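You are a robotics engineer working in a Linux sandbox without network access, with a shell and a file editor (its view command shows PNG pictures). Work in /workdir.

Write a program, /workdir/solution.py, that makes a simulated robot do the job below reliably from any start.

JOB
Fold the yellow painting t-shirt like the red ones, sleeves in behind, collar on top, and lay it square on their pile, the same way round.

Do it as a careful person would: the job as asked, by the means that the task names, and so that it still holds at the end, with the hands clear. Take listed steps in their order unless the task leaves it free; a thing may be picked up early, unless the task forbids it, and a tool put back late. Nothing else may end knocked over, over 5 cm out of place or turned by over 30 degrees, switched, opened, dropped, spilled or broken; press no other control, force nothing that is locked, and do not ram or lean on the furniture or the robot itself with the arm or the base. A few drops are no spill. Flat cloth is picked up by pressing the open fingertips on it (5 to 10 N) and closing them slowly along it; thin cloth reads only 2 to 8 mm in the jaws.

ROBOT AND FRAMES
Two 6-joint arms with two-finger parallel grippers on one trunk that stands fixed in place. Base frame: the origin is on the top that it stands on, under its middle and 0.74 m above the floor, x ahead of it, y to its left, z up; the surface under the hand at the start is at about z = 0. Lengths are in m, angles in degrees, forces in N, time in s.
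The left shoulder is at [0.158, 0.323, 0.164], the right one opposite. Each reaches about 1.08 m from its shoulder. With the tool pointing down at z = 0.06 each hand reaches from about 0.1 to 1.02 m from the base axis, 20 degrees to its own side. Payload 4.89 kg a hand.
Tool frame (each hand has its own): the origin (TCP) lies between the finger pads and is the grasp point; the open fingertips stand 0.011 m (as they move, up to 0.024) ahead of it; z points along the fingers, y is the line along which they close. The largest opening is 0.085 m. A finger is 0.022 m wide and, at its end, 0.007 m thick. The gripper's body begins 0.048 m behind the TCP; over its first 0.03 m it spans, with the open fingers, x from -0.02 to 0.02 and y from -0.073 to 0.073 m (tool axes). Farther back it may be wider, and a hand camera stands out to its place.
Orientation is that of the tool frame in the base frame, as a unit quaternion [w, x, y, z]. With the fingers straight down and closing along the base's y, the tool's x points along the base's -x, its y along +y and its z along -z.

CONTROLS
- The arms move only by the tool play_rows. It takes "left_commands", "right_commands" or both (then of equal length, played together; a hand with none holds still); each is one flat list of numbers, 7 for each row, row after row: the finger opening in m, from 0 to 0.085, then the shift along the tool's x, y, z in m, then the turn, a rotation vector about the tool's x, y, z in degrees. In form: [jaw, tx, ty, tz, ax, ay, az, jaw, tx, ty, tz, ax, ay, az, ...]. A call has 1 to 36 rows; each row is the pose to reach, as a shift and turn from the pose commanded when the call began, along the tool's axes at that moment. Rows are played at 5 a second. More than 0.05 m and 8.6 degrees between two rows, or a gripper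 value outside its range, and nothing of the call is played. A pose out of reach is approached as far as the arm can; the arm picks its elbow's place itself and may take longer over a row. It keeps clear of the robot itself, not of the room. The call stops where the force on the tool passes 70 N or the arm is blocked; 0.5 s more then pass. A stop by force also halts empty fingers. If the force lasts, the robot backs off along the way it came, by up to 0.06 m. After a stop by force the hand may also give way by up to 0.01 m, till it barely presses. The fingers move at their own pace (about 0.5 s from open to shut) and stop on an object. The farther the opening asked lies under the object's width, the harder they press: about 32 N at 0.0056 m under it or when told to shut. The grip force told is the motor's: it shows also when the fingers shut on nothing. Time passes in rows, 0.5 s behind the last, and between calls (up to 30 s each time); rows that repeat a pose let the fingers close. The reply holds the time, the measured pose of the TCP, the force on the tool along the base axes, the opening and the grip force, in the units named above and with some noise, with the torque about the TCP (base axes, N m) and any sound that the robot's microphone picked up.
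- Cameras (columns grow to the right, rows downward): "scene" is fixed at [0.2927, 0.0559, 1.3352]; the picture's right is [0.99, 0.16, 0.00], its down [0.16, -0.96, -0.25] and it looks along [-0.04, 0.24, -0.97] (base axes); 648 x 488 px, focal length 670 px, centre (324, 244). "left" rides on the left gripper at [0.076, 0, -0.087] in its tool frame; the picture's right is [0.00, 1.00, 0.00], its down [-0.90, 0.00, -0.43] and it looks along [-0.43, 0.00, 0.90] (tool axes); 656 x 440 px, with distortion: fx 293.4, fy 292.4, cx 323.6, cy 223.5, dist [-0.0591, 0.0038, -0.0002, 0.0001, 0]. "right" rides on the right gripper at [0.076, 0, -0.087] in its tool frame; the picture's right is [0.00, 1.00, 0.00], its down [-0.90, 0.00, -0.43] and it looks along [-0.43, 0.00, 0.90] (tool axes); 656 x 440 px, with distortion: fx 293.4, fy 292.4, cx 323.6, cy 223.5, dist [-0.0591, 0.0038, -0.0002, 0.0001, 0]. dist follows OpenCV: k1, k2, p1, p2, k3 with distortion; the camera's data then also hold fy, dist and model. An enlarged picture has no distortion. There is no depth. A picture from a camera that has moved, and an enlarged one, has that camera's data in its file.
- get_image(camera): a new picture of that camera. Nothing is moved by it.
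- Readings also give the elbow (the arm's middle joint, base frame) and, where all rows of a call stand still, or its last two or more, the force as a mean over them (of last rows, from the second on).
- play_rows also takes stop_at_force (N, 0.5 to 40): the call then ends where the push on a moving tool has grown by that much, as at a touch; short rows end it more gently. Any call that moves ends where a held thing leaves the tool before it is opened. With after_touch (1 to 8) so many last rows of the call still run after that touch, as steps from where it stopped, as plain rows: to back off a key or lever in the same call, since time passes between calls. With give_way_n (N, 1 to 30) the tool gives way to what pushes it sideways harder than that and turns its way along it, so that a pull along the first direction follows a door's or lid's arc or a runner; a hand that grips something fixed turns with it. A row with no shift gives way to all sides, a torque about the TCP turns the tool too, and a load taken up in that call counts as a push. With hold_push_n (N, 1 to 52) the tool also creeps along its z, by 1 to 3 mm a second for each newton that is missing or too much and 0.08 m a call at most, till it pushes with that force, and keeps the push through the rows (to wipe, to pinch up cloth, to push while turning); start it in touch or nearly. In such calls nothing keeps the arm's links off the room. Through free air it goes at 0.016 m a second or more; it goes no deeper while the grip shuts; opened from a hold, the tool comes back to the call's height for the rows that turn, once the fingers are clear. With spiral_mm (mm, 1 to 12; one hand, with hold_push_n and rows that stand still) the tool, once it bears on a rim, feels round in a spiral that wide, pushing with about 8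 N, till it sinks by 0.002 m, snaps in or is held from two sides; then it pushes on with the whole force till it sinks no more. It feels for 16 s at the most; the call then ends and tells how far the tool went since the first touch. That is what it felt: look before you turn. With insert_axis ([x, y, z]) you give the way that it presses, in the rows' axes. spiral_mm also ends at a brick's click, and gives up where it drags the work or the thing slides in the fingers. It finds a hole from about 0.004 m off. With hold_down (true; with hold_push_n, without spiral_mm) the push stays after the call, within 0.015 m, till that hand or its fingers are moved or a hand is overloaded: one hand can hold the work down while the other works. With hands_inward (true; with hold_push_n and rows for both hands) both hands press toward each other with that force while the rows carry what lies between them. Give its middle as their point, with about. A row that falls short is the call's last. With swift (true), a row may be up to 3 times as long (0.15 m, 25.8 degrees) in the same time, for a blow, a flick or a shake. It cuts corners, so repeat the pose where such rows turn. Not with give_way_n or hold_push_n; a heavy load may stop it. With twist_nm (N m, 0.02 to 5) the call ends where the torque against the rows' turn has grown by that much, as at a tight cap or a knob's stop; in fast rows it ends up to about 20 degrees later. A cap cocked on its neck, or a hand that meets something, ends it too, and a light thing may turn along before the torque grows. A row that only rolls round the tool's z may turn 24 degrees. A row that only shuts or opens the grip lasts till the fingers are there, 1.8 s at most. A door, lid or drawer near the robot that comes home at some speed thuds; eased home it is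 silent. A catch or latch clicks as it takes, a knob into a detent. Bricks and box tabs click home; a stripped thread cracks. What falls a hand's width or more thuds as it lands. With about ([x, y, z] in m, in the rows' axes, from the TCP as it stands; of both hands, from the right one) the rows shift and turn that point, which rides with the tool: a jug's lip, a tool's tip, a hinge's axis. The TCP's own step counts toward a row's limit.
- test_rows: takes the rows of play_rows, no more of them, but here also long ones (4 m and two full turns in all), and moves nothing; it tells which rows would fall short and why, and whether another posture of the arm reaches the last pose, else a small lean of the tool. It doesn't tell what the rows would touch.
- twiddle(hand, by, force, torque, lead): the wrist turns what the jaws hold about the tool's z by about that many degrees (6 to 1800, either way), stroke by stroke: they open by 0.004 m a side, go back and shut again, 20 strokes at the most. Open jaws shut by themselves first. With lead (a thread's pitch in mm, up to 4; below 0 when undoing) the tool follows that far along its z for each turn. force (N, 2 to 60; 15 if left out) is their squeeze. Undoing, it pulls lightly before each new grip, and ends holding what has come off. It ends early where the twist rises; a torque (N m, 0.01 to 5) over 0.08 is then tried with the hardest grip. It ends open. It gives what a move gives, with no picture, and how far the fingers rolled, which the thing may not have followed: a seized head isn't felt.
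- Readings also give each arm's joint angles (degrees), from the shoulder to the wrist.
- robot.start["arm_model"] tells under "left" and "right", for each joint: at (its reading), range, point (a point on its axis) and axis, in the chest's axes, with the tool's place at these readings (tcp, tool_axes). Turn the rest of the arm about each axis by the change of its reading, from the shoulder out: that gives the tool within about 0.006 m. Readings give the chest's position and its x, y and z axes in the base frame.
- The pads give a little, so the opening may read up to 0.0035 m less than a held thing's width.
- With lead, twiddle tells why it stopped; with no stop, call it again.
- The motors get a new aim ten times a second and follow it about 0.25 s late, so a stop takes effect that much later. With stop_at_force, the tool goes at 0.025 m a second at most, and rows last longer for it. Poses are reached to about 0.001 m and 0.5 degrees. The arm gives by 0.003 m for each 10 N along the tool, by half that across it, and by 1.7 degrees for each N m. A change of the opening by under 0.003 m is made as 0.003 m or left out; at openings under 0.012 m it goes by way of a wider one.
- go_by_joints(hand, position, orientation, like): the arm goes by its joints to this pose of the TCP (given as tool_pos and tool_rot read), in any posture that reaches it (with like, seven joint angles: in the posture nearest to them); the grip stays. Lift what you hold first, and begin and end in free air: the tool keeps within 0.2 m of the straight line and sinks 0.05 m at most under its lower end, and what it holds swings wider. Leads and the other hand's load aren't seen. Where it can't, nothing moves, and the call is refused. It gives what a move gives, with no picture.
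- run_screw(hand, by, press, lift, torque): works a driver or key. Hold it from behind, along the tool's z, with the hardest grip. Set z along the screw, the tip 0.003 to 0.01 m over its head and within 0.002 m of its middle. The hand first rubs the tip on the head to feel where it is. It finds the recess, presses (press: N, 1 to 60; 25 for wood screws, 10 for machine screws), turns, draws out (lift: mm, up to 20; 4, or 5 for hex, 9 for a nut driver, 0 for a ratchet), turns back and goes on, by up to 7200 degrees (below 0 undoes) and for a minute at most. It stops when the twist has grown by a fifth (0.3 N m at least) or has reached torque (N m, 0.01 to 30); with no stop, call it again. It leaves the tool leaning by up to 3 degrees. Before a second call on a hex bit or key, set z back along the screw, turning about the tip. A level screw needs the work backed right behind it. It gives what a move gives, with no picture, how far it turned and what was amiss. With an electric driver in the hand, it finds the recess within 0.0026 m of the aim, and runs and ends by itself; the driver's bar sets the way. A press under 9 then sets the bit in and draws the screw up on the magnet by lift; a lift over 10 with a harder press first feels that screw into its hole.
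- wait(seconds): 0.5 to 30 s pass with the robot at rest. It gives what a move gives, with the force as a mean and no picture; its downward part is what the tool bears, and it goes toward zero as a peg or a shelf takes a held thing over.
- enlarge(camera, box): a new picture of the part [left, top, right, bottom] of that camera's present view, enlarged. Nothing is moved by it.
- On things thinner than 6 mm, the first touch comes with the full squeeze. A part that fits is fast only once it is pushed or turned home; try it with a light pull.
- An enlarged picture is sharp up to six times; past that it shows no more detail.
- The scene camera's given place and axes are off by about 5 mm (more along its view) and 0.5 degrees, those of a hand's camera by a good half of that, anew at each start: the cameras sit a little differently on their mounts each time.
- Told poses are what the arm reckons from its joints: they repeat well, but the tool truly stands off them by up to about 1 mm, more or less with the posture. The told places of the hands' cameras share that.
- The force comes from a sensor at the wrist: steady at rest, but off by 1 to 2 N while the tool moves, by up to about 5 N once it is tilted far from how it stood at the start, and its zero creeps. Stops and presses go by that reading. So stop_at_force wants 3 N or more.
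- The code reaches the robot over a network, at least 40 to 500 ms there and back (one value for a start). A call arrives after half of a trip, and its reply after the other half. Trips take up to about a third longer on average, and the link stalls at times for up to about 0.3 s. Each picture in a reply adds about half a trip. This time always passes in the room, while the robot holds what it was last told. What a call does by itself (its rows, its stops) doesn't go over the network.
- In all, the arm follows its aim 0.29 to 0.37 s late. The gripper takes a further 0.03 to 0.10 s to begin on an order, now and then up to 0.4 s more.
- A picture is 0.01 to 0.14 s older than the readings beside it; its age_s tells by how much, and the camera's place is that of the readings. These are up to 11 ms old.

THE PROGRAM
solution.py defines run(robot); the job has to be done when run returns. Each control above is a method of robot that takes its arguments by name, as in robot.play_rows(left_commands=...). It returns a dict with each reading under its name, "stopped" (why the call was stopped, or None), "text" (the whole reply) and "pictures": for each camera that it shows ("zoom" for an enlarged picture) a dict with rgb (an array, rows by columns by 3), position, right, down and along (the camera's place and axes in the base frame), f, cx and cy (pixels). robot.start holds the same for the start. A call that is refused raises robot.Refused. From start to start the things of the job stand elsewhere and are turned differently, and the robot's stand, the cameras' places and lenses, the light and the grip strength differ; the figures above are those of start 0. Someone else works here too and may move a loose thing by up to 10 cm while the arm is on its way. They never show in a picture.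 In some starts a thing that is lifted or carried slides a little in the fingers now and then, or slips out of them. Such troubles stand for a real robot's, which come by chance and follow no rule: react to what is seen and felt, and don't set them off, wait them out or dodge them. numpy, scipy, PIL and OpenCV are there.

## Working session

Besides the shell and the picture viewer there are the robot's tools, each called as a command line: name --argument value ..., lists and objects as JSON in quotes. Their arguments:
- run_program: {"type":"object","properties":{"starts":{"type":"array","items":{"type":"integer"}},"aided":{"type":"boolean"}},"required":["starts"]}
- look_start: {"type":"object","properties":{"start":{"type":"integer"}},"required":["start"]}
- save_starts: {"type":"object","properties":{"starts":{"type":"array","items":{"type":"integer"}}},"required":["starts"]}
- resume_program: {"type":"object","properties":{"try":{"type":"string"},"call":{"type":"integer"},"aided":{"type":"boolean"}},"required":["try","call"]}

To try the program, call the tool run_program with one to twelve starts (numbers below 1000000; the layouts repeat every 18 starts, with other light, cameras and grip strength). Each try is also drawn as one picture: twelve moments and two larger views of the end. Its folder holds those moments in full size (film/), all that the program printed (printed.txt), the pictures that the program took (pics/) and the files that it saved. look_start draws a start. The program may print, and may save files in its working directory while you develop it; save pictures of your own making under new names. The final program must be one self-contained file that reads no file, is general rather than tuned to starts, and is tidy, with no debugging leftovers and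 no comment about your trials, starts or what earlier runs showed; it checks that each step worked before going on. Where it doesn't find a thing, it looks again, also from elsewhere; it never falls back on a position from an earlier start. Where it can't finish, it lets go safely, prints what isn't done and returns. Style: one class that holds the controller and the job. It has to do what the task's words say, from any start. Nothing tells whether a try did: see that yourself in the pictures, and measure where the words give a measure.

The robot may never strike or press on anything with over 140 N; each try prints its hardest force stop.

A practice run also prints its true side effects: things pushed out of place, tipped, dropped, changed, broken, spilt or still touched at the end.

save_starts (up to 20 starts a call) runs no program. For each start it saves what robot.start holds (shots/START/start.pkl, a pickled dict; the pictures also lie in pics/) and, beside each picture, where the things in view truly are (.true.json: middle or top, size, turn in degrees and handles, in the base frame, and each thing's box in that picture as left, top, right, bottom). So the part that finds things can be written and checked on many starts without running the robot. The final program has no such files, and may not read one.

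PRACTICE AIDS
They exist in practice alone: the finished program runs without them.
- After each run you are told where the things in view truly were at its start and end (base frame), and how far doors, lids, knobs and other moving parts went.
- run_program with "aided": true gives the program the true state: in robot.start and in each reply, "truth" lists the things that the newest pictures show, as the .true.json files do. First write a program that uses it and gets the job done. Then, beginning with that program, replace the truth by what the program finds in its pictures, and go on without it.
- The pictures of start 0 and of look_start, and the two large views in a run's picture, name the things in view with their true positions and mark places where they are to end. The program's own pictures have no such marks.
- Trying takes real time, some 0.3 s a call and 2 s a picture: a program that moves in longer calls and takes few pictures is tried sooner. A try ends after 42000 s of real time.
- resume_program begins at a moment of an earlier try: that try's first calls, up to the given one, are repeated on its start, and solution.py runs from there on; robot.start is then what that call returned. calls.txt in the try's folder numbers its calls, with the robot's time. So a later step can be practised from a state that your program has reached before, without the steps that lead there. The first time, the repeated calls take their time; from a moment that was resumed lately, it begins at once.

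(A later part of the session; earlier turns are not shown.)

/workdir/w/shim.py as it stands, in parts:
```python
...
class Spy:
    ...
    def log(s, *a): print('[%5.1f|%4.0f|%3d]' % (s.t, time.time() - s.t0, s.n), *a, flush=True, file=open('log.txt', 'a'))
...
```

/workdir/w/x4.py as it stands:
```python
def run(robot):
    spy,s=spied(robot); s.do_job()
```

run_program --starts '[0,1,3,5,11,14]' --aided true

```text
start 0: the program ran to its end; ended at 380 s after 222 calls; force stops 0; side effects: none; picture: runs/022_start0/film.png
truly, at the start (base frame, m): painting t-shirt middle [0.231, 0.147, 0.026], its own corners (two of the hem, then the upper outer ends) [[0.212, 0.146, 0.001], [0.266, 0.107, 0.001], [0.301, 0.082, 0.005], [0.141, 0.188, 0.001]], the middle of its top edge [0.277, 0.042, 0.001], 24% lying open; teal box left front ear middle [0.47, 0.622, 0.002], turned to -0.0 degrees (shut 90.0, open 0.0); teal box left side middle [0.382, 0.622, 0.002], turned to 0.0 degrees (shut 90.0, open 0.0); teal box front wall middle [0.468, 0.745, 0.002], turned to -0.0 degrees (shut 90.0, open 0.0); teal box wall top middle [0.493, 0.745, 0.002], turned to -0.0 degrees (shut 90.0, open 0.0); teal box inner wall middle [0.517, 0.745, 0.002], turned to 0.0 degrees (shut 90.0, open 0.0); teal box middle [0.382, 0.745, 0.002], turned 90.0 degrees; teal box left back ear middle [0.297, 0.622, 0.002], turned to 0.0 degrees (shut 90.0, open 0.0); teal box back wall middle [0.296, 0.745, 0.002], turned to -0.0 degrees (shut 90.0, open 0.0); folded red t-shirt middle [0.31, 0.433, 0.031], turned 85.0 degrees; teal box right front ear middle [0.47, 0.868, 0.002], turned to -0.0 degrees (shut 90.0, open 0.0); folded red t-shirt middle [0.3,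 0.435, 0.01], turned 83.0 degrees; teal box left lid wing middle [0.213, 0.632, 0.002], turned to 0.0 degrees (shut 90.0, open 0.0); teal box right side middle [0.382, 0.868, 0.002], turned to 0.0 degrees (shut 90.0, open 0.0); teal box lid middle [0.216, 0.745, 0.002], turned to -0.0 degrees (shut 90.0, open 0.0); teal box right back ear middle [0.297, 0.868, 0.002], turned to 0.0 degrees (shut 90.0, open 0.0)
truly, at the end (base frame, m): painting t-shirt middle [0.37, -0.054, 0.016], its own corners (two of the hem, then the upper outer ends) [[0.363, 0.016, 0.012], [0.366, 0.174, 0.005], [0.387, -0.011, 0.001], [0.329, -0.274, 0.01]], the middle of its top edge [0.32, -0.088, 0.005], 39% lying open; folded red t-shirt middle [0.31, 0.433, 0.031], turned 85.0 degrees; folded red t-shirt middle [0.3, 0.435, 0.01], turned 83.0 degrees; teal box left lid wing middle [0.213, 0.632, 0.002], turned to 0.0 degrees (shut 90.0, open 0.0); teal box middle [0.382, 0.745, 0.002], turned 90.0 degrees; teal box front wall middle [0.468, 0.745, 0.002], turned to -0.0 degrees (shut 90.0, open 0.0); teal box wall top middle [0.493, 0.745, 0.002], turned to -0.0 degrees (shut 90.0, open 0.0); teal box inner wall middle [0.517, 0.745, 0.002], turned to 0.0 degrees (shut 90.0, open 0.0); teal box back wall middle [0.296, 0.745, 0.002], turned to -0.0 degrees (shut 90.0, open 0.0); teal box lid middle [0.216, 0.745, 0.002], turned to -0.0 degrees (shut 90.0, open 0.0)
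truly, parts that move: teal box left front ear turns from 90 (shut) to 0 (open) degrees: -0 at the start, -0 to -0 on the way, -0 at the end; teal box left side turns from 90 (shut) to 0 (open) degrees: 0 at the start, 0 to 0 on the way, 0 at the end; teal box front wall turns from 90 (shut) to 0 (open) degrees: -0 at the start, -0 to -0 on the way, -0 at the end; teal box wall top turns from 90 (shut) to 0 (open) degrees: -0 at the start, -0 to -0 on the way, -0 at the end; teal box inner wall turns from 90 (shut) to 0 (open) degrees: 0 at the start, 0 to 0 on the way, 0 at the end; teal box left back ear turns from 90 (shut) to 0 (open) degrees: 0 at the start, 0 to 0 on the way, 0 at the end; teal box back wall turns from 90 (shut) to 0 (open) degrees: -0 at the start, -0 to -0 on the way, -0 at the end; teal box right front ear turns from 90 (shut) to 0 (open) degrees: -0 at the start, -0 to -0 on the way, -0 at the end
Starting over: the arms find no way to fold a side in.
Starting over: the arms find no way to fold a side in.
Not done: the yellow shirt does not lie folded on the pile.

start 1: the program ran to its end; ended at 391 s after 224 calls; force stops 0; side effects: none; picture: runs/022_start1/film.png
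truly, at the start (base frame, m): painting t-shirt middle [0.223, 0.215, 0.026], its own corners (two of the hem, then the upper outer ends) [[0.209, 0.227, 0.001], [0.222, 0.161, 0.001], [0.231, 0.12, 0.005], [0.185, 0.306, 0.001]], the middle of its top edge [0.186, 0.106, 0.001], 24% lying open; folded red t-shirt middle [0.325, 0.494, 0.031], turned 61.0 degrees; folded red t-shirt middle [0.316, 0.491, 0.01], turned 58.0 degrees; teal box left front ear middle [0.42, 0.672, 0.002], turned to -0.0 degrees (shut 90.0, open 0.0); teal box left side middle [0.332, 0.672, 0.002], turned to 0.0 degrees (shut 90.0, open 0.0)
truly, at the end (base frame, m): painting t-shirt middle [0.311, -0.01, 0.006], its own corners (two of the hem, then the upper outer ends) [[0.136, -0.159, 0.016], [0.131, 0.142, 0.026], [0.437, 0.213, 0.002], [0.343, -0.197, 0.001]], the middle of its top edge [0.513, -0.024, 0.003], 85% lying open; folded red t-shirt middle [0.325, 0.494, 0.031], turned 61.0 degrees; folded red t-shirt middle [0.316, 0.491, 0.01], turned 58.0 degrees; teal box left front ear middle [0.42, 0.672, 0.002], turned to -0.0 degrees (shut 90.0, open 0.0); teal box left side middle [0.332, 0.672, 0.002], turned to 0.0 degrees (shut 90.0, open 0.0); teal box left back ear middle [0.247, 0.672, 0.002], turned to 0.0 degrees (shut 90.0, open 0.0); teal box left lid wing middle [0.163, 0.682, 0.002], turned to 0.0 degrees (shut 90.0, open 0.0); teal box front wall middle [0.417, 0.795, 0.002], turned to -0.0 degrees (shut 90.0, open 0.0); teal box wall top middle [0.442, 0.795, 0.002], turned to -0.0 degrees (shut 90.0, open 0.0); teal box inner wall middle [0.467, 0.795, 0.002], turned to 0.0 degrees (shut 90.0, open 0.0); teal box middle [0.332, 0.795, 0.002], turned 90.0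 degrees
truly, parts that move: teal box left front ear turns from 90 (shut) to 0 (open) degrees: -0 at the start, -0 to -0 on the way, -0 at the end; teal box left side turns from 90 (shut) to 0 (open) degrees: 0 at the start, 0 to 0 on the way, 0 at the end; teal box left back ear turns from 90 (shut) to 0 (open) degrees: 0 at the start, 0 to 0 on the way, 0 at the end; teal box left lid wing turns from 90 (shut) to 0 (open) degrees: 0 at the start, 0 to 0 on the way, 0 at the end; teal box front wall turns from 90 (shut) to 0 (open) degrees: -0 at the start, -0 to -0 on the way, -0 at the end; teal box wall top turns from 90 (shut) to 0 (open) degrees: -0 at the start, -0 to -0 on the way, -0 at the end; teal box inner wall turns from 90 (shut) to 0 (open) degrees: 0 at the start, 0 to 0 on the way, 0 at the end
Starting over: the arms find no way to fold a side in.
Starting over: the arms find no way to fold a side in.
Not done: the yellow shirt does not lie folded on the pile.

start 3: the program ran to its end; ended at 258 s after 146 calls; force stops 0; side effects: none; picture: runs/022_start3/film.png
truly, at the start (base frame, m): painting t-shirt middle [0.266, -0.272, 0.026], its own corners (two of the hem, then the upper outer ends) [[0.284, -0.278, 0.001], [0.248, -0.221, 0.001], [0.224, -0.186, 0.005], [0.335, -0.342, 0.001]], the middle of its top edge [0.261, -0.157, 0.001], 24% lying open; folded red t-shirt middle [0.269, -0.588, 0.031], turned -88.0 degrees; folded red t-shirt middle [0.279, -0.584, 0.01], turned -91.0 degrees; teal box left lid wing middle [0.288, -0.782, 0.002], turned to 0.0 degrees (shut 90.0, open 0.0); teal box left back ear middle [0.204, -0.772, 0.002], turned to 0.0 degrees (shut 90.0, open 0.0)
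truly, at the end (base frame, m): painting t-shirt middle [0.24, -0.595, 0.055], its own corners (two of the hem, then the upper outer ends) [[0.323, -0.541, 0.045], [0.31, -0.617, 0.054], [0.301, -0.675, 0.05], [0.257, -0.563, 0.049]], the middle of its top edge [0.36, -0.59, 0.043], 30% lying open; folded red t-shirt middle [0.271, -0.585, 0.01], turned -89.0 degrees; teal box left lid wing middle [0.288, -0.782, 0.002], turned to 0.0 degrees (shut 90.0, open 0.0)
truly, parts that move: teal box left lid wing turns from 90 (shut) to 0 (open) degrees: 0 at the start, 0 to 0 on the way, 0 at the end; teal box left back ear turns from 90 (shut) to 0 (open) degrees: 0 at the start, 0 to 0 on the way, 0 at the end; teal box lid turns from 90 (shut) to 0 (open) degrees: -0 at the start, -0 to -0 on the way, -0 at the end; teal box lid flap turns from 90 (shut) to 0 (open) degrees: 0 at the start, 0 to 0 on the way, 0 at the end; teal box left side turns from 90 (shut) to 0 (open) degrees: 0 at the start, 0 to 0 on the way, 0 at the end; teal box back wall turns from 90 (shut) to 0 (open) degrees: -0 at the start, -0 to -0 on the way, -0 at the end; teal box left front ear turns from 90 (shut) to 0 (open) degrees: -0 at the start, -0 to -0 on the way, -0 at the end; teal box front wall turns from 90 (shut) to 0 (open) degrees: -0 at the start, -0 to -0 on the way, -0 at the end

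start 5: the program ran to its end; ended at 456 s after 220 calls; force stops 0; side effects: none; picture: runs/022_start5/film.png
truly, at the start (base frame, m): painting t-shirt middle [0.312, 0.192, 0.026], its own corners (two of the hem, then the upper outer ends) [[0.293, 0.194, 0.001], [0.34, 0.146, 0.001], [0.37, 0.117, 0.005], [0.23, 0.247, 0.001]], the middle of its top edge [0.341, 0.08, 0.001], 24% lying open; folded red t-shirt middle [0.292, 0.461, 0.031], turned 93.0 degrees; folded red t-shirt middle [0.282, 0.456, 0.01], turned 90.0 degrees; teal box left side middle [0.382, 0.672, 0.002], turned to 0.0 degrees (shut 90.0, open 0.0); teal box left front ear middle [0.47, 0.672, 0.002], turned to -0.0 degrees (shut 90.0, open 0.0); teal box left back ear middle [0.297, 0.672, 0.002], turned to 0.0 degrees (shut 90.0, open 0.0); teal box left lid wing middle [0.213, 0.682, 0.002], turned to 0.0 degrees (shut 90.0, open 0.0); teal box middle [0.382, 0.795, 0.002], turned 90.0 degrees; teal box front wall middle [0.468, 0.795, 0.002], turned to -0.0 degrees (shut 90.0, open 0.0); teal box back wall middle [0.296, 0.795, 0.002], turned to -0.0 degrees (shut 90.0, open 0.0); teal box wall top middle [0.493, 0.795, 0.002], turned to -0.0 degrees (shut 90.0, open 0.0); teal box inner wall middle [0.517, 0.795, 0.002], turned to 0.0 degrees (shut 90.0, open 0.0)
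truly, at the end (base frame, m): painting t-shirt middle [0.309, 0.001, 0.005], its own corners (two of the hem, then the upper outer ends) [[0.122, -0.148, 0.028], [0.134, 0.129, 0.013], [0.4, 0.237, 0.002], [0.401, -0.207, 0.001]], the middle of its top edge [0.51, 0.005, 0.002], 91% lying open; folded red t-shirt middle [0.282, 0.456, 0.01], turned 90.0 degrees; folded red t-shirt middle [0.292, 0.461, 0.031], turned 93.0 degrees
truly, parts that move: teal box left side turns from 90 (shut) to 0 (open) degrees: 0 at the start, 0 to 0 on the way, 0 at the end; teal box left front ear turns from 90 (shut) to 0 (open) degrees: -0 at the start, -0 to -0 on the way, -0 at the end; teal box left back ear turns from 90 (shut) to 0 (open) degrees: 0 at the start, 0 to 0 on the way, 0 at the end; teal box left lid wing turns from 90 (shut) to 0 (open) degrees: 0 at the start, 0 to 0 on the way, 0 at the end; teal box front wall turns from 90 (shut) to 0 (open) degrees: -0 at the start, -0 to -0 on the way, -0 at the end; teal box back wall turns from 90 (shut) to 0 (open) degrees: -0 at the start, -0 to -0 on the way, -0 at the end; teal box wall top turns from 90 (shut) to 0 (open) degrees: -0 at the start, -0 to -0 on the way, -0 at the end; teal box inner wall turns from 90 (shut) to 0 (open) degrees: 0 at the start, 0 to 0 on the way, 0 at the end
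Starting over: the arms find no way to fold a side in.
Starting over: the arms find no way to look at the table.
Not done: the yellow shirt does not lie folded on the pile.

start 11: the program ran to its end; ended at 305 s after 149 calls; force stops 0; side effects: none; picture: runs/022_start11/film.png
truly, at the start (base frame, m): painting t-shirt middle [0.286, -0.419, 0.026], its own corners (two of the hem, then the upper outer ends) [[0.305, -0.421, 0.001], [0.259, -0.373, 0.001], [0.229, -0.343, 0.005], [0.367, -0.476, 0.001]], the middle of its top edge [0.259, -0.307, 0.001], 24% lying open; folded red t-shirt middle [0.239, -0.676, 0.031], turned -62.0 degrees; folded red t-shirt middle [0.245, -0.671, 0.01], turned -64.0 degrees; teal box left lid wing middle [0.288, -0.882, 0.002], turned to 0.0 degrees (shut 90.0, open 0.0)
truly, at the end (base frame, m): painting t-shirt middle [0.245, -0.682, 0.054], its own corners (two of the hem, then the upper outer ends) [[0.283, -0.609, 0.051], [0.309, -0.689, 0.05], [0.328, -0.732, 0.044], [0.271, -0.648, 0.047]], the middle of its top edge [0.36, -0.638, 0.041], 34% lying open
truly, parts that move: teal box left lid wing turns from 90 (shut) to 0 (open) degrees: 0 at the start, 0 to 0 on the way, 0 at the end; teal box left back ear turns from 90 (shut) to 0 (open) degrees: 0 at the start, 0 to 0 on the way, 0 at the end; teal box left side turns from 90 (shut) to 0 (open) degrees: 0 at the start, 0 to 0 on the way, 0 at the end; teal box lid turns from 90 (shut) to 0 (open) degrees: -0 at the start, -0 to -0 on the way, -0 at the end; teal box lid flap turns from 90 (shut) to 0 (open) degrees: 0 at the start, 0 to 0 on the way, 0 at the end; teal box left front ear turns from 90 (shut) to 0 (open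) degrees: -0 at the start, -0 to -0 on the way, -0 at the end; teal box front wall turns from 90 (shut) to 0 (open) degrees: -0 at the start, -0 to -0 on the way, -0 at the end; teal box back wall turns from 90 (shut) to 0 (open) degrees: -0 at the start, -0 to -0 on the way, -0 at the end
Starting over: an arm did not get where it should (stopped in row 7 (right hand): the arm was blocked (hand on something outside); the commanded pose is now the measured one).

start 14: the program ran to its end; ended at 387 s after 203 calls; force stops 0; side effects: none; picture: runs/022_start14/film.png
truly, at the start (base frame, m): painting t-shirt middle [0.158, 0.15, 0.026], its own corners (two of the hem, then the upper outer ends) [[0.139, 0.151, 0.001], [0.189, 0.107, 0.001], [0.222, 0.079, 0.005], [0.072, 0.199, 0.001]], the middle of its top edge [0.195, 0.041, 0.001], 24% lying open; folded red t-shirt middle [0.324, 0.462, 0.031], turned 117.0 degrees; teal box left front ear middle [0.42, 0.622, 0.002], turned to -0.0 degrees (shut 90.0, open 0.0); folded red t-shirt middle [0.317, 0.457, 0.01], turned 114.0 degrees; teal box left side middle [0.332, 0.622, 0.002], turned to 0.0 degrees (shut 90.0, open 0.0); teal box left back ear middle [0.247, 0.622, 0.002], turned to 0.0 degrees (shut 90.0, open 0.0); teal box front wall middle [0.418, 0.745, 0.002], turned to -0.0 degrees (shut 90.0, open 0.0); teal box wall top middle [0.443, 0.745, 0.002], turned to -0.0 degrees (shut 90.0, open 0.0); teal box inner wall middle [0.467, 0.745, 0.002], turned to 0.0 degrees (shut 90.0, open 0.0); teal box middle [0.332, 0.745, 0.002], turned 90.0 degrees; teal box back wall middle [0.246, 0.745, 0.002], turned to -0.0 degrees (shut 90.0, open 0.0); teal box left lid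 wing middle [0.163, 0.632, 0.002], turned to 0.0 degrees (shut 90.0, open 0.0)
truly, at the end (base frame, m): painting t-shirt middle [0.308, -0.014, 0.007], its own corners (two of the hem, then the upper outer ends) [[0.508, -0.19, 0.003], [0.521, 0.12, 0.014], [0.199, 0.237, 0.016], [0.208, -0.235, 0.009]], the middle of its top edge [0.274, 0.0, 0.002], 77% lying open; folded red t-shirt middle [0.324, 0.462, 0.031], turned 117.0 degrees; folded red t-shirt middle [0.317, 0.457, 0.01], turned 114.0 degrees; teal box left front ear middle [0.42, 0.622, 0.002], turned to -0.0 degrees (shut 90.0, open 0.0); teal box left side middle [0.332, 0.622, 0.002], turned to 0.0 degrees (shut 90.0, open 0.0); teal box left back ear middle [0.247, 0.622, 0.002], turned to 0.0 degrees (shut 90.0, open 0.0); teal box left lid wing middle [0.163, 0.632, 0.002], turned to 0.0 degrees (shut 90.0, open 0.0); teal box middle [0.332, 0.745, 0.002], turned 90.0 degrees
truly, parts that move: teal box left front ear turns from 90 (shut) to 0 (open) degrees: -0 at the start, -0 to -0 on the way, -0 at the end; teal box left side turns from 90 (shut) to 0 (open) degrees: 0 at the start, 0 to 0 on the way, 0 at the end; teal box left back ear turns from 90 (shut) to 0 (open) degrees: 0 at the start, 0 to 0 on the way, 0 at the end; teal box front wall turns from 90 (shut) to 0 (open) degrees: -0 at the start, -0 to -0 on the way, -0 at the end; teal box wall top turns from 90 (shut) to 0 (open) degrees: -0 at the start, -0 to -0 on the way, -0 at the end; teal box inner wall turns from 90 (shut) to 0 (open) degrees: 0 at the start, 0 to 0 on the way, 0 at the end; teal box back wall turns from 90 (shut) to 0 (open) degrees: -0 at the start, -0 to -0 on the way, -0 at the end; teal box left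 lid wing turns from 90 (shut) to 0 (open) degrees: 0 at the start, 0 to 0 on the way, 0 at the end
Starting over: the arms find no way to fold a side in.
Starting over: the arms find no way to fold a side in.
Not done: the yellow shirt does not lie folded on the pile.
```

```bash
cd /workdir/w; cat > lg.sh <<'E'
#!/bin/bash
# lg.sh run start : one line per action
grep -E ">>|!!|<< (stretch|pinch F|still_there F|shirt_frame None)|test|stopped|sound" /workdir/runs/$1_start$2/log.txt | grep -v open_out | sed -E 's/\[ *([0-9]+)\.[0-9]\| *([0-9]+)\| *([0-9]+)\] /\3:/; s/>> //; s/(stretch 0\....)[0-9]*/\1/; s/ (heaped|trailed|spread twice|spread|by the hem|bunched)$//; s/<< //' | cut -c1-${3:-150} | tr '\n' ';'; echo; tail -1 /workdir/runs/$1_start$2/log.txt | cut -c1-18
E
chmod +x lg.sh; for s in 0 1 3 5 11 14; do echo "== $s"; ./lg.sh 022 $s 260; done
```

```text
== 0
7:trail;12:rows 4 l[0.145 0.185 0.03 ] F[-1.2, -0.9, 1.6] w0.0387 stopped in row 4 (left hand): the force on the tool changed by as much as was asked; the commanded pose now lies on the row's line, as far along as th ;19:spread;30:stretch 0.435;35:spread;44:stretch 0.395;49:lay_by_hem;57:stretch 0.274;62:fold_side;65:!! fold_side the arms find no way to fold a side in;65:put_down;69:trail;81:spread;93:stretch 0.46;98:spread;99:test left hand would fall short: row 4 (row 4: the arm would meet the robot's body; short by 0.006 m and 1.0 degrees; another posture o;100:test left hand would fall short: row 6 (row 6: the arm would meet the robot's body; short by 0.006 m and 1.0 degrees; another posture o;101:test left hand would fall short: row 4 (row 4: the arm would meet the robot's body; short by 0.006 m and 1.0 degrees; another posture o;102:test left hand would fall short: row 6 (row 6: the arm would meet the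 robot's body; short by 0.006 m and 1.0 degrees; another posture o;103:test left hand would fall short: row 5 (row 5: the arm would meet the robot's body; short by 0.006 m and 1.0 degrees; another posture o;104:test left hand would fall short: row 7 (row 7: the arm would meet the robot's body; short by 0.006 m and 1.0 degrees; another posture o;105:test left hand would fall short: row 5 (row 5: the arm would meet the robot's body; short by 0.006 m and 1.0 degrees; another posture o;106:test left hand would fall short: row 7 (row 7: the arm would meet the robot's body; short by 0.006 m and 1.0 degrees; another posture o;107:test left hand would fall short: row 4 (row 4: the arm would meet the robot's body; short by 0.006 m and 1.0 degrees; another posture o;108:test left hand would fall short: row 6 (row 6: the arm would meet the robot's body; short by 0.006 m and 1.0 degrees; another posture o;116:stretch 0.375;121:lay_by_hem;129:stretch 0.259;134:fold_side;138:test left hand would fall short: row 4, 5, 6, 7, 8, 9, 10, 11, 12, 13, 14, 15, 16, 17, 18 (row 4: the arm would meet the other arm; sho;139:test left hand would fall short: row 4, 5, 6, 7, 8, 9, 10, 11, 12, 13, 14, 15, 16, 17, 18, 19, 20, 21 (row 4: joint 6 at its end (1 is ;140:test left hand would fall short: row 4, 5, 6, 7, 8, 9, 10, 11, 12, 13, 14, 15, 16, 17, 18 (row 4: the arm would meet the other arm; sho;141:test left hand would fall short: row 4, 5, 6, 7, 8, 9, 10, 11, 12, 13, 14, 15, 16, 17, 18, 19, 20, 21 (row 4: joint 6 at its end (1 is ;141:!! fold_side the arms find no way to fold a side in;141:put_down;145:trail;157:spread;168:stretch 0.435;173:spread;174:test right hand would fall short: row 5 (row 5: the arm would meet the robot's body; short by 0.005 m and 1.0 degrees; another posture ;175:test right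 hand would fall short: row 7 (row 7: the arm would meet the robot's body; short by 0.005 m and 1.0 degrees; another posture ;176:test right hand would fall short: row 6 (row 6: the arm would meet the robot's body; short by 0.005 m and 1.0 degrees; another posture ;177:test right hand would fall short: row 9 (row 9: the arm would meet the robot's body; short by 0.005 m and 1.0 degrees; another posture ;178:test right hand would fall short: row 4 (row 4: the arm would meet the robot's body; short by 0.005 m and 1.0 degrees; another posture ;179:test right hand would fall short: row 6 (row 6: the arm would meet the robot's body; short by 0.005 m and 1.0 degrees; another posture ;180:test right hand would fall short: row 6 (row 6: the arm would meet the robot's body; short by 0.005 m and 1.0 degrees; another posture ;181:test right hand would fall short: row 8 (row 8: the arm would meet the robot's body; short by 0.005 m and 1.0 degrees; another posture ;182:test right hand would fall short: row 5 (row 5: the arm would meet the robot's body; short by 0.005 m and 1.0 degrees; another posture ;183:test right hand would fall short: row 7 (row 7: the arm would meet the robot's body; short by 0.005 m and 1.0 degrees; another posture ;193:stretch 0.415;198:lay_by_hem;206:stretch 0.274;211:shirt_frame None;211:trail;220:return_pile;
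[379.5|4296|222] r
== 1
7:trail;19:spread;29:stretch 0.415;34:spread;35:test right hand would fall short: row 6 (row 6: the arm would meet the robot's body; short by 0.006 m and 1.0 degrees; another posture ;36:test right hand would fall short: row 8 (row 8: the arm would meet the robot's body; short by 0.006 m and 1.0 degrees; another posture ;37:test right hand would fall short: row 4 (row 4: the arm would meet the robot's body; short by 0.006 m and 1.0 degrees; another posture ;38:test right hand would fall short: row 6 (row 6: the arm would meet the robot's body; short by 0.006 m and 1.0 degrees; another posture ;47:stretch 0.395;52:lay_by_hem;61:stretch 0.259;66:fold_side;69:!! fold_side the arms find no way to fold a side in;69:put_down;73:trail;85:spread;97:stretch 0.46;102:spread;103:test left hand would fall short: row 4 (row 4: the arm would meet the robot's body; short by 0.006 m and 1.0 degrees; another posture o;104:test left hand would fall short: row 6 (row 6: the arm would meet the robot's body; short by 0.006 m and 1.0 degrees; another posture o;105:test left hand would fall short: row 4 (row 4: the arm would meet the robot's body; short by 0.006 m and 1.0 degrees; another posture o;106:test left hand would fall short: row 6 (row 6: the arm would meet the robot's body; short by 0.006 m and 1.0 degrees; another posture o;107:test left hand would fall short: row 5 (row 5: the arm would meet the robot's body; short by 0.006 m and 1.0 degrees; another posture o;108:test left hand would fall short: row 7 (row 7: the arm would meet the robot's body; short by 0.006 m and 1.0 degrees; another posture o;109:test left hand would fall short: row 5 (row 5: the arm would meet the robot's body; short by 0.006 m and 1.0 degrees; another posture o;110:test left hand would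 fall short: row 7 (row 7: the arm would meet the robot's body; short by 0.006 m and 1.0 degrees; another posture o;111:test left hand would fall short: row 4 (row 4: the arm would meet the robot's body; short by 0.006 m and 1.0 degrees; another posture o;112:test left hand would fall short: row 6 (row 6: the arm would meet the robot's body; short by 0.006 m and 1.0 degrees; another posture o;119:rows 6 l[0.214 0.22  0.026] F[0.2, 0.0, -0.4] w0.0259 r[ 0.474 -0.122  0.027] F[0.4, 0.3, 2.5] w0.0233 stopped in row 2 (left hand): the held thing left the tool; the commanded pose is now the measured one ;125:stretch 0.445;130:lay_by_hem;137:stretch 0.274;142:fold_side;146:test left hand would fall short: row 4, 5, 6, 7, 8, 9, 10, 11, 12, 13, 14, 15, 16, 17, 18 (row 4: the arm would meet the other arm; sho;147:test left hand would fall short: row 4, 5, 6, 7, 8, 9, 10, 11, 12, 13, 14, 15, 16, 17, 18, 19, 20, 21 (row 4: joint 6 at its end (1 is ;148:test left hand would fall short: row 4, 5, 6, 7, 8, 9, 10, 11, 12, 13, 14, 15, 16, 17, 18 (row 4: the arm would meet the other arm; sho;149:test left hand would fall short: row 4, 5, 6, 7, 8, 9, 10, 11, 12, 13, 14, 15, 16, 17, 18, 19, 20, 21 (row 4: joint 6 at its end (1 is ;149:!! fold_side the arms find no way to fold a side in;149:put_down;153:trail;165:spread;177:stretch 0.46;182:spread;183:test left hand would fall short: row 4 (row 4: the arm would meet the robot's body; short by 0.005 m and 1.0 degrees; another posture o;184:test left hand would fall short: row 6 (row 6: the arm would meet the robot's body; short by 0.005 m and 1.0 degrees; another posture o;185:test left hand would fall short: row 4 (row 4: the arm would meet the robot's body; short by 0.005 m and 1.0 degrees; another posture o;186:test left hand would fall short: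 row 6 (row 6: the arm would meet the robot's body; short by 0.005 m and 1.0 degrees; another posture o;187:test left hand would fall short: row 5 (row 5: the arm would meet the robot's body; short by 0.005 m and 1.0 degrees; another posture o;188:test left hand would fall short: row 7 (row 7: the arm would meet the robot's body; short by 0.005 m and 1.0 degrees; another posture o;189:test left hand would fall short: row 5 (row 5: the arm would meet the robot's body; short by 0.005 m and 1.0 degrees; another posture o;190:test left hand would fall short: row 7 (row 7: the arm would meet the robot's body; short by 0.005 m and 1.0 degrees; another posture o;203:stretch 0.46;208:lay_by_hem;217:stretch 0.274;222:return_pile;
[391.3|4507|224] r
== 3
7:trail;18:spread;28:stretch 0.415;33:spread;44:stretch 0.435;49:lay_by_hem;57:stretch 0.274;62:fold_side;73:fold_side;84:fold_up;85:test left hand would fall short: row 2 (row 2: the arm would meet the other arm; short by 0.024 m and 11.0 degrees; another posture of ;86:test left hand would fall short: row 3, 4, 5, 6 (row 3: the arm would meet the other arm; short by 0.023 m and 11.0 degrees; another po;97:fetch_pile;100:slide;105:fetch_pile;108:stack;112:test right hand would fall short: row 20 (row 20: the arm would meet the robot's body; short by 0.035 m and 0.0 degrees; no clear postu;113:test right hand would fall short: row 22 (row 22: the arm would meet the robot's body; short by 0.035 m and 0.0 degrees; no clear postu;122:check_stack;125:return_pile;128:slide;133:return_pile;136:slide;141:return_pile;
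[257.7|2812|146] r
== 5
7:trail;18:spread;29:stretch 0.435;34:spread;35:test right hand would fall short: row 5 (row 5: the arm would meet the robot's body; short by 0.005 m and 1.0 degrees; another posture ;36:test right hand would fall short: row 7 (row 7: the arm would meet the robot's body; short by 0.005 m and 1.0 degrees; another posture ;37:test right hand would fall short: row 4, 5, 6, 7, 8 (row 4: joint 6 at its end (1 is at the shoulder); short by 0.01 m and 48.0 degrees;38:test right hand would fall short: row 7, 8, 9, 10, 11 (row 7: joint 6 at its end (1 is at the shoulder); short by 0.01 m and 48.0 degre;39:test right hand would fall short: row 4 (row 4: the arm would meet the robot's body; short by 0.005 m and 1.0 degrees; another posture ;40:test right hand would fall short: row 6 (row 6: the arm would meet the robot's body; short by 0.005 m and 1.0 degrees; another posture ;41:test right hand would fall short: row 4, 5, 6, 7, 8 (row 4: joint 6 at its end (1 is at the shoulder); short by 0.01 m and 48.0 degrees;42:test right hand would fall short: row 6, 7, 8, 9, 10 (row 6: joint 6 at its end (1 is at the shoulder); short by 0.01 m and 48.0 degree;53:stretch 0.435;58:lay_by_hem;67:stretch 0.259;72:fold_side;76:test right hand would fall short: row 4 (row 4: the arm would meet the other arm; short by 0.014 m and 3.0 degrees; another posture of ;77:test right hand would fall short: row 7 (row 7: the arm would meet the other arm; short by 0.006 m and 1.0 degrees; another posture of ;78:test right hand would fall short: row 4 (row 4: the arm would meet the other arm; short by 0.014 m and 2.0 degrees; another posture of ;79:test right hand would fall short: row 7 (row 7: the arm would meet the other arm; short by 0.006 m and 1.0 degrees; another posture of ;79:!!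 fold_side the arms find no way to fold a side in;79:put_down;83:trail;94:spread;104:stretch 0.415;109:spread;117:stretch 0.353;122:trail;134:spread;145:stretch 0.435;150:spread;162:stretch 0.46;167:lay_by_hem;175:stretch 0.274;180:trail;192:spread;205:stretch 0.46;210:lay_by_hem;218:stretch 0.231;220:return_pile;
[455.8|4780|220] >
== 11
7:trail;18:spread;29:stretch 0.435;34:spread;46:stretch 0.435;51:lay_by_hem;60:stretch 0.274;65:fold_side;77:fold_side;81:test left hand would fall short: row 4, 5, 6, 7, 8, 9 (row 4: joint 6 at its end (1 is at the shoulder); short by 0.005 m and 18.0 degr;82:test left hand would fall short: row 4, 5, 6, 7, 8, 9, 10, 11, 12 (row 4: joint 6 at its end (1 is at the shoulder); short by 0.005 m a;83:test left hand would fall short: row 4, 5, 6, 7, 8, 9 (row 4: joint 6 at its end (1 is at the shoulder); short by 0.005 m and 18.0 degr;84:test left hand would fall short: row 4, 5, 6, 7, 8, 9, 10, 11, 12 (row 4: joint 6 at its end (1 is at the shoulder); short by 0.005 m a;93:fold_up;104:fetch_pile;107:slide;112:fetch_pile;115:stack;127:check_stack;130:return_pile;133:slide;135:rows 7 r[ 0.621 -0.276  0.166] F[-0.3, -0.3, 0.8] w0.0848 stopped in row 7 (right hand): the arm was blocked (hand on something outside); the commanded pose is now the measured one ;135:!! slide an arm did not get where it should (stopped in row 7 (right hand): the arm was blocked (hand on something outside); the commanded pose is now the measured one);135:!! return_pile an arm did not get where it should (stopped in row 7 (right hand): the arm was blocked (hand on something outside); the commanded pose is now the measured one);135:put_down;136:return_pile;139:slide;144:return_pile;
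[304.9|3185|149] r
== 14
7:trail;18:spread;30:stretch 0.435;35:spread;44:stretch 0.395;49:lay_by_hem;57:stretch 0.274;62:fold_side;65:!! fold_side the arms find no way to fold a side in;65:put_down;69:trail;81:spread;93:stretch 0.46;98:spread;110:stretch 0.445;115:lay_by_hem;122:stretch 0.274;127:fold_side;130:!! fold_side the arms find no way to fold a side in;130:put_down;134:trail;146:spread;158:stretch 0.46;163:lay_by_hem;170:stretch 0.274;175:trail;187:spread;199:stretch 0.445;201:return_pile;
[387.3|4456|203] r
```

```bash
cd /workdir/w && wc -l head.py motion.py motion2.py see.py cloth.py pile.py shim.py x4.py && cat head.py
```

```text
  234 head.py
  158 motion.py
   78 motion2.py
   78 see.py
  256 cloth.py
  231 pile.py
   44 shim.py
    2 x4.py
 1081 total
"""Fold the yellow t-shirt like the red ones and lay it square on their pile.

The shirt is opened out by its corners, laid face down, folded in at the sides and up from the
hem. Both hands then lift it by that last fold and lay it on the pile, which brings the collar
out on top. A pile that the two hands cannot work over is slid closer first and back afterwards.

A hand's pose is [x, y, z, yaw, lean x, lean y, jaw]: the place of its shut fingertips, its turn
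about the vertical, the way and angle by which its body leans from the upright, and its opening.
A step maps hands to poses, and a route is a list of steps. A frame is [x, y, angle] on the table.
"""
import itertools

import cv2
import numpy as np
from scipy.optimize import least_squares
from scipy.spatial import cKDTree
from scipy.spatial.transform import Rotation

LEFT, RIGHT = HANDS = (0, 1)
NAME = ("left", "right")
SIDE = (1, -1)
X, Y = np.eye(2)

OPEN = 0.085
TIP = 0.024                                  # from the TCP to the shut fingertips
CAMERA = np.array([0.076, 0.0, -0.087])      # in the tool frame
DOWN = np.diag([-1.0, 1.0, -1.0])
ROW_SHIFT, ROW_TURN, CALL_ROWS = 0.049, 8.4, 36
BACK_WALL, FRONT_WALL = -0.222, 0.74         # as far as the links may go on the side of the wall
TRAVEL_HEIGHT, HOVER_HEIGHT = 0.13, 0.08
WORK_SPOT = np.array([0.34, 0.0])
MOVES = 17

VIEW_ORIGIN, VIEW_CELLS, CELL = np.array([-0.06, -0.9]), (400, 900), 0.002

LENGTH, WIDTH, PILE_HEIGHT = 0.229, 0.189, 0.042     # of a folded shirt and of the pile


def mirrored(*edges):
    """Points along the given edges (from, to, count) and along their mirror images."""
    half = np.vstack([np.linspace(*edge) for edge in edges])
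    return np.vstack([half, half * [1, -1]])


# Outlines from the middle of the hem toward the collar: of the flat shirt without its sleeves, and
# with its sides folded in. That of a folded shirt is from its middle toward its fold.
FLAT_SHAPE = mirrored(((0, 0.01), (0, 0.14), 8), ((0.02, 0.1515), (0.21, 0.1515), 12),
                      ((0.378, 0.13), (0.415, 0.06), 7), ((0.419, 0.03), (0.415, 0.01), 2))
STRIP_SHAPE = mirrored(((0, 0.01), (0, 0.075), 6), ((0.02, 0.088), (0.36, 0.096), 18),
                       ((0.419, 0.03), (0.415, 0.01), 2))
PILE_SHAPE = mirrored(((0.111, 0.005), (0.108, 0.065), 7), ((0.09, 0.083), (-0.07, 0.088), 12),
                      ((-0.086, 0.075), (-0.1, 0.048), 3), ((-0.095, 0.035), (-0.09, 0.005), 3))


def unit(vector):
    return vector / np.linalg.norm(vector, axis=-1, keepdims=True)


def heading(angle):
    return np.array([np.cos(np.radians(angle)), np.sin(np.radians(angle))])


def bearing(vector):
    return np.degrees(np.arctan2(vector[1], vector[0]))


def nearest_turn(angle, to):
    return (angle - to + 180) % 360 - 180 + to


def axes(frame):
    return np.array([heading(frame[2]), heading(frame[2] + 90)])


def to_table(frame, points):
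    return frame[:2] + np.asarray(points) @ axes(frame)


def to_frame(frame, points):
    return (points - frame[:2]) @ axes(frame).T


def pose(place, height, yaw, lean=(0, 0), jaw=0.0):
    return np.array([*place, height, yaw, *lean, jaw], float)


def shifted(start, by=(0, 0), rise=0.0, lean=(0, 0), jaw=None):
    return pose(start[:2] + by, start[2] + rise, start[3], start[4:6] + lean,
                start[6] if jaw is None else jaw)


def at_height(start, height):
    return shifted(start, rise=height - start[2])


def easy_yaw(hand, yaw):
    """The same turn, counted so that it lies within the range of this hand's last joint."""
    return nearest_turn(yaw, -35 * SIDE[hand])


def tool_frames(poses):
    """TCP positions and tool orientations for an array of poses."""
    tilt = Rotation.from_rotvec(np.c_[-poses[:, 5], poses[:, 4], 0 * poses[:, 4]], degrees=True)
    turns = (tilt * Rotation.from_euler("z", poses[:, 3:4], degrees=True)).as_matrix() @ DOWN
    return poses[:, :3] - TIP * turns[:, :, 2], turns


def arm_sizes(model, chest):
    """The base point and the link lengths of an arm, from the robot's own description."""
    point, axis = np.array(model["point"]), unit(np.array(model["axis"]) + 1e-12)
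    across = unit(point[1] - point[0])
    return dict(base=point[0] + chest, shoulder=(point[1] - point[0]) @ across,
                upper=np.linalg.norm(np.cross(point[3] - point[1], across)),
                fore=np.linalg.norm(np.cross(point[4] - point[3], across)),
                offset=(point[5] - point[0]) @ across, wrist=abs((point[6] - point[5]) @ axis[5]),
                hand=abs((model["tcp"] - point[5]) @ axis[6]))


def top_view(picture, height):
    """The picture as the level plane at that height would look from straight above."""
    cells = np.indices(VIEW_CELLS).transpose(1, 2, 0) * CELL + VIEW_ORIGIN
    rays = np.dstack([cells, np.full(VIEW_CELLS, height)]) - picture["position"]
    depth = np.maximum(rays @ picture["along"], 1e-3)
    u, v = rays @ picture["right"] / depth, rays @ picture["down"] / depth
    radius2 = np.minimum(u * u + v * v, 4)
    dist = picture.get("dist")
    k1, k2 = (0, 0) if dist is None else dist[:2]
    scale = 1 + radius2 * (k1 + radius2 * k2)
    column = picture["cx"] - 0.5 + picture["f"] * u * scale
    row = picture["cy"] - 0.5 + picture.get("fy", picture["f"]) * v * scale
    maps = [np.clip(m, -9, 9999).astype(np.float32) for m in (column, row)]
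    view = cv2.remap(np.ascontiguousarray(picture["rgb"]), *maps, cv2.INTER_LINEAR)
    return cv2.GaussianBlur(view.astype(np.float32), (0, 0), 0.8) + 4


def yellow(view):
    red, green, blue = view.transpose(2, 0, 1)
    return (np.log(green / blue) > 0.58) & (red > green) & (green > 25)


def red(view):
    return (np.log(view[..., 0] / view[..., 1]) > 0.45) & ~yellow(view) & (view[..., 0] > 25)


def area(outline):
    return cv2.contourArea(outline.astype(np.float32))


def middle(outline):
    moments = cv2.moments((1000 * outline).astype(np.float32))
    return np.array([moments["m10"], moments["m01"]]) / moments["m00"] / 1000


def outline_of(mask, least=0.006):
    """The outline of the largest patch on the table, or None if none has the least area."""
    mask = cv2.morphologyEx(mask.astype(np.uint8), cv2.MORPH_CLOSE, np.ones((3, 3), np.uint8))
    contours = cv2.findContours(mask, cv2.RETR_EXTERNAL, cv2.CHAIN_APPROX_NONE)[0]
    outlines = [VIEW_ORIGIN + CELL * contour[:, 0, ::-1] for contour in contours]
    outlines = [o for o in outlines if area(o) > least and middle(o)[0] < 0.62]
    return max(outlines, key=area, default=None)


def inside(outline):
    """The cells of a top view that lie within the outline."""
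    cells = np.round((outline - VIEW_ORIGIN) / CELL).astype(np.int32)[:, ::-1]
    return cv2.fillPoly(np.zeros(VIEW_CELLS, np.uint8), [cells], 1) > 0


def sample(image, places):
    """The values of a top view at these places."""
    cells = np.round((places - VIEW_ORIGIN) / CELL).astype(int)
    return image[tuple(np.clip(cells, 0, np.subtract(VIEW_CELLS, 1)).T)]


def fit(shape, outline, frame):
    """The frame near the given one in which the shape lies best on the outline, and its gaps."""
    tree = cKDTree(outline)

    def gaps(trial):
        return tree.query(to_table(trial, shape))[0]

    for scale in (0.03, 0.006):
        frame = least_squares(gaps, frame, loss="cauchy", f_scale=scale, x_scale=[1, 1, 250]).x
    return frame, gaps(frame)


def extreme(outline, direction):
    return outline[np.argmax(outline @ direction)]


def around(outline, point, radius):
    """The places within the outline that lie within the radius of the point."""
    places = VIEW_ORIGIN + CELL * np.argwhere(inside(outline))
    return places[np.linalg.norm(places - point, axis=1) < radius]


def tips_of(outline):
    """The points at which the cloth sticks out, those with the least cloth about them first."""
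    hull = cv2.convexHull(outline.astype(np.float32))[:, 0].astype(float)
    tips = []
    for tip in sorted(hull, key=lambda point: len(around(outline, point, 0.12))):
        if all(np.linalg.norm(tip - other) > 0.05 for other in tips):
            tips.append(tip)
    return tips


def far_hem(outline):
    """The left and right corner of a hem that lies on the far side, or None if none lies so."""
    corners = np.array([extreme(outline, (1, 0.6 * side)) for side in SIDE])
    across = corners[LEFT] - corners[RIGHT]
    frame = np.array([*corners.mean(axis=0), bearing(across) + 90])
    half = np.linalg.norm(across) / 2
    shape = mirrored(((0, 0), (0, half), 8), ((0.015, half), (0.1, half), 5))
    gaps = cKDTree(outline).query(to_table(frame, shape))[0]
    return corners if 0.115 < half < 0.17 and gaps.mean() < 0.013 else None


def painted(view, outline):
    """Whether the paint marks of the shirt's front show within the outline."""
    within = cv2.erode(inside(outline).astype(np.uint8), np.ones((9, 9), np.uint8)) > 0
    marks = (view[..., 2] > view[..., 1]) | (view[..., 1] > 1.1 * view[..., 0])
    return (within & marks & (view.max(axis=2) > 50)).sum() * CELL ** 2 > 0.0003


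def swing(start, end, rise):
    """Poses along the arc on which an edge of the cloth is turned over."""
    start = shifted(start, jaw=0)
    return [shifted(start + share * (end - start), rise=rise * height)
            for share, height in ((0.08, 0.35), (0.28, 0.8), (0.5, 1), (0.72, 0.8), (0.92, 0.35), (1, 0))]


def together(paths):
    """The route on which each hand follows its own list of poses."""
    return [dict(zip(paths, poses)) for poses in zip(*paths.values())]
```

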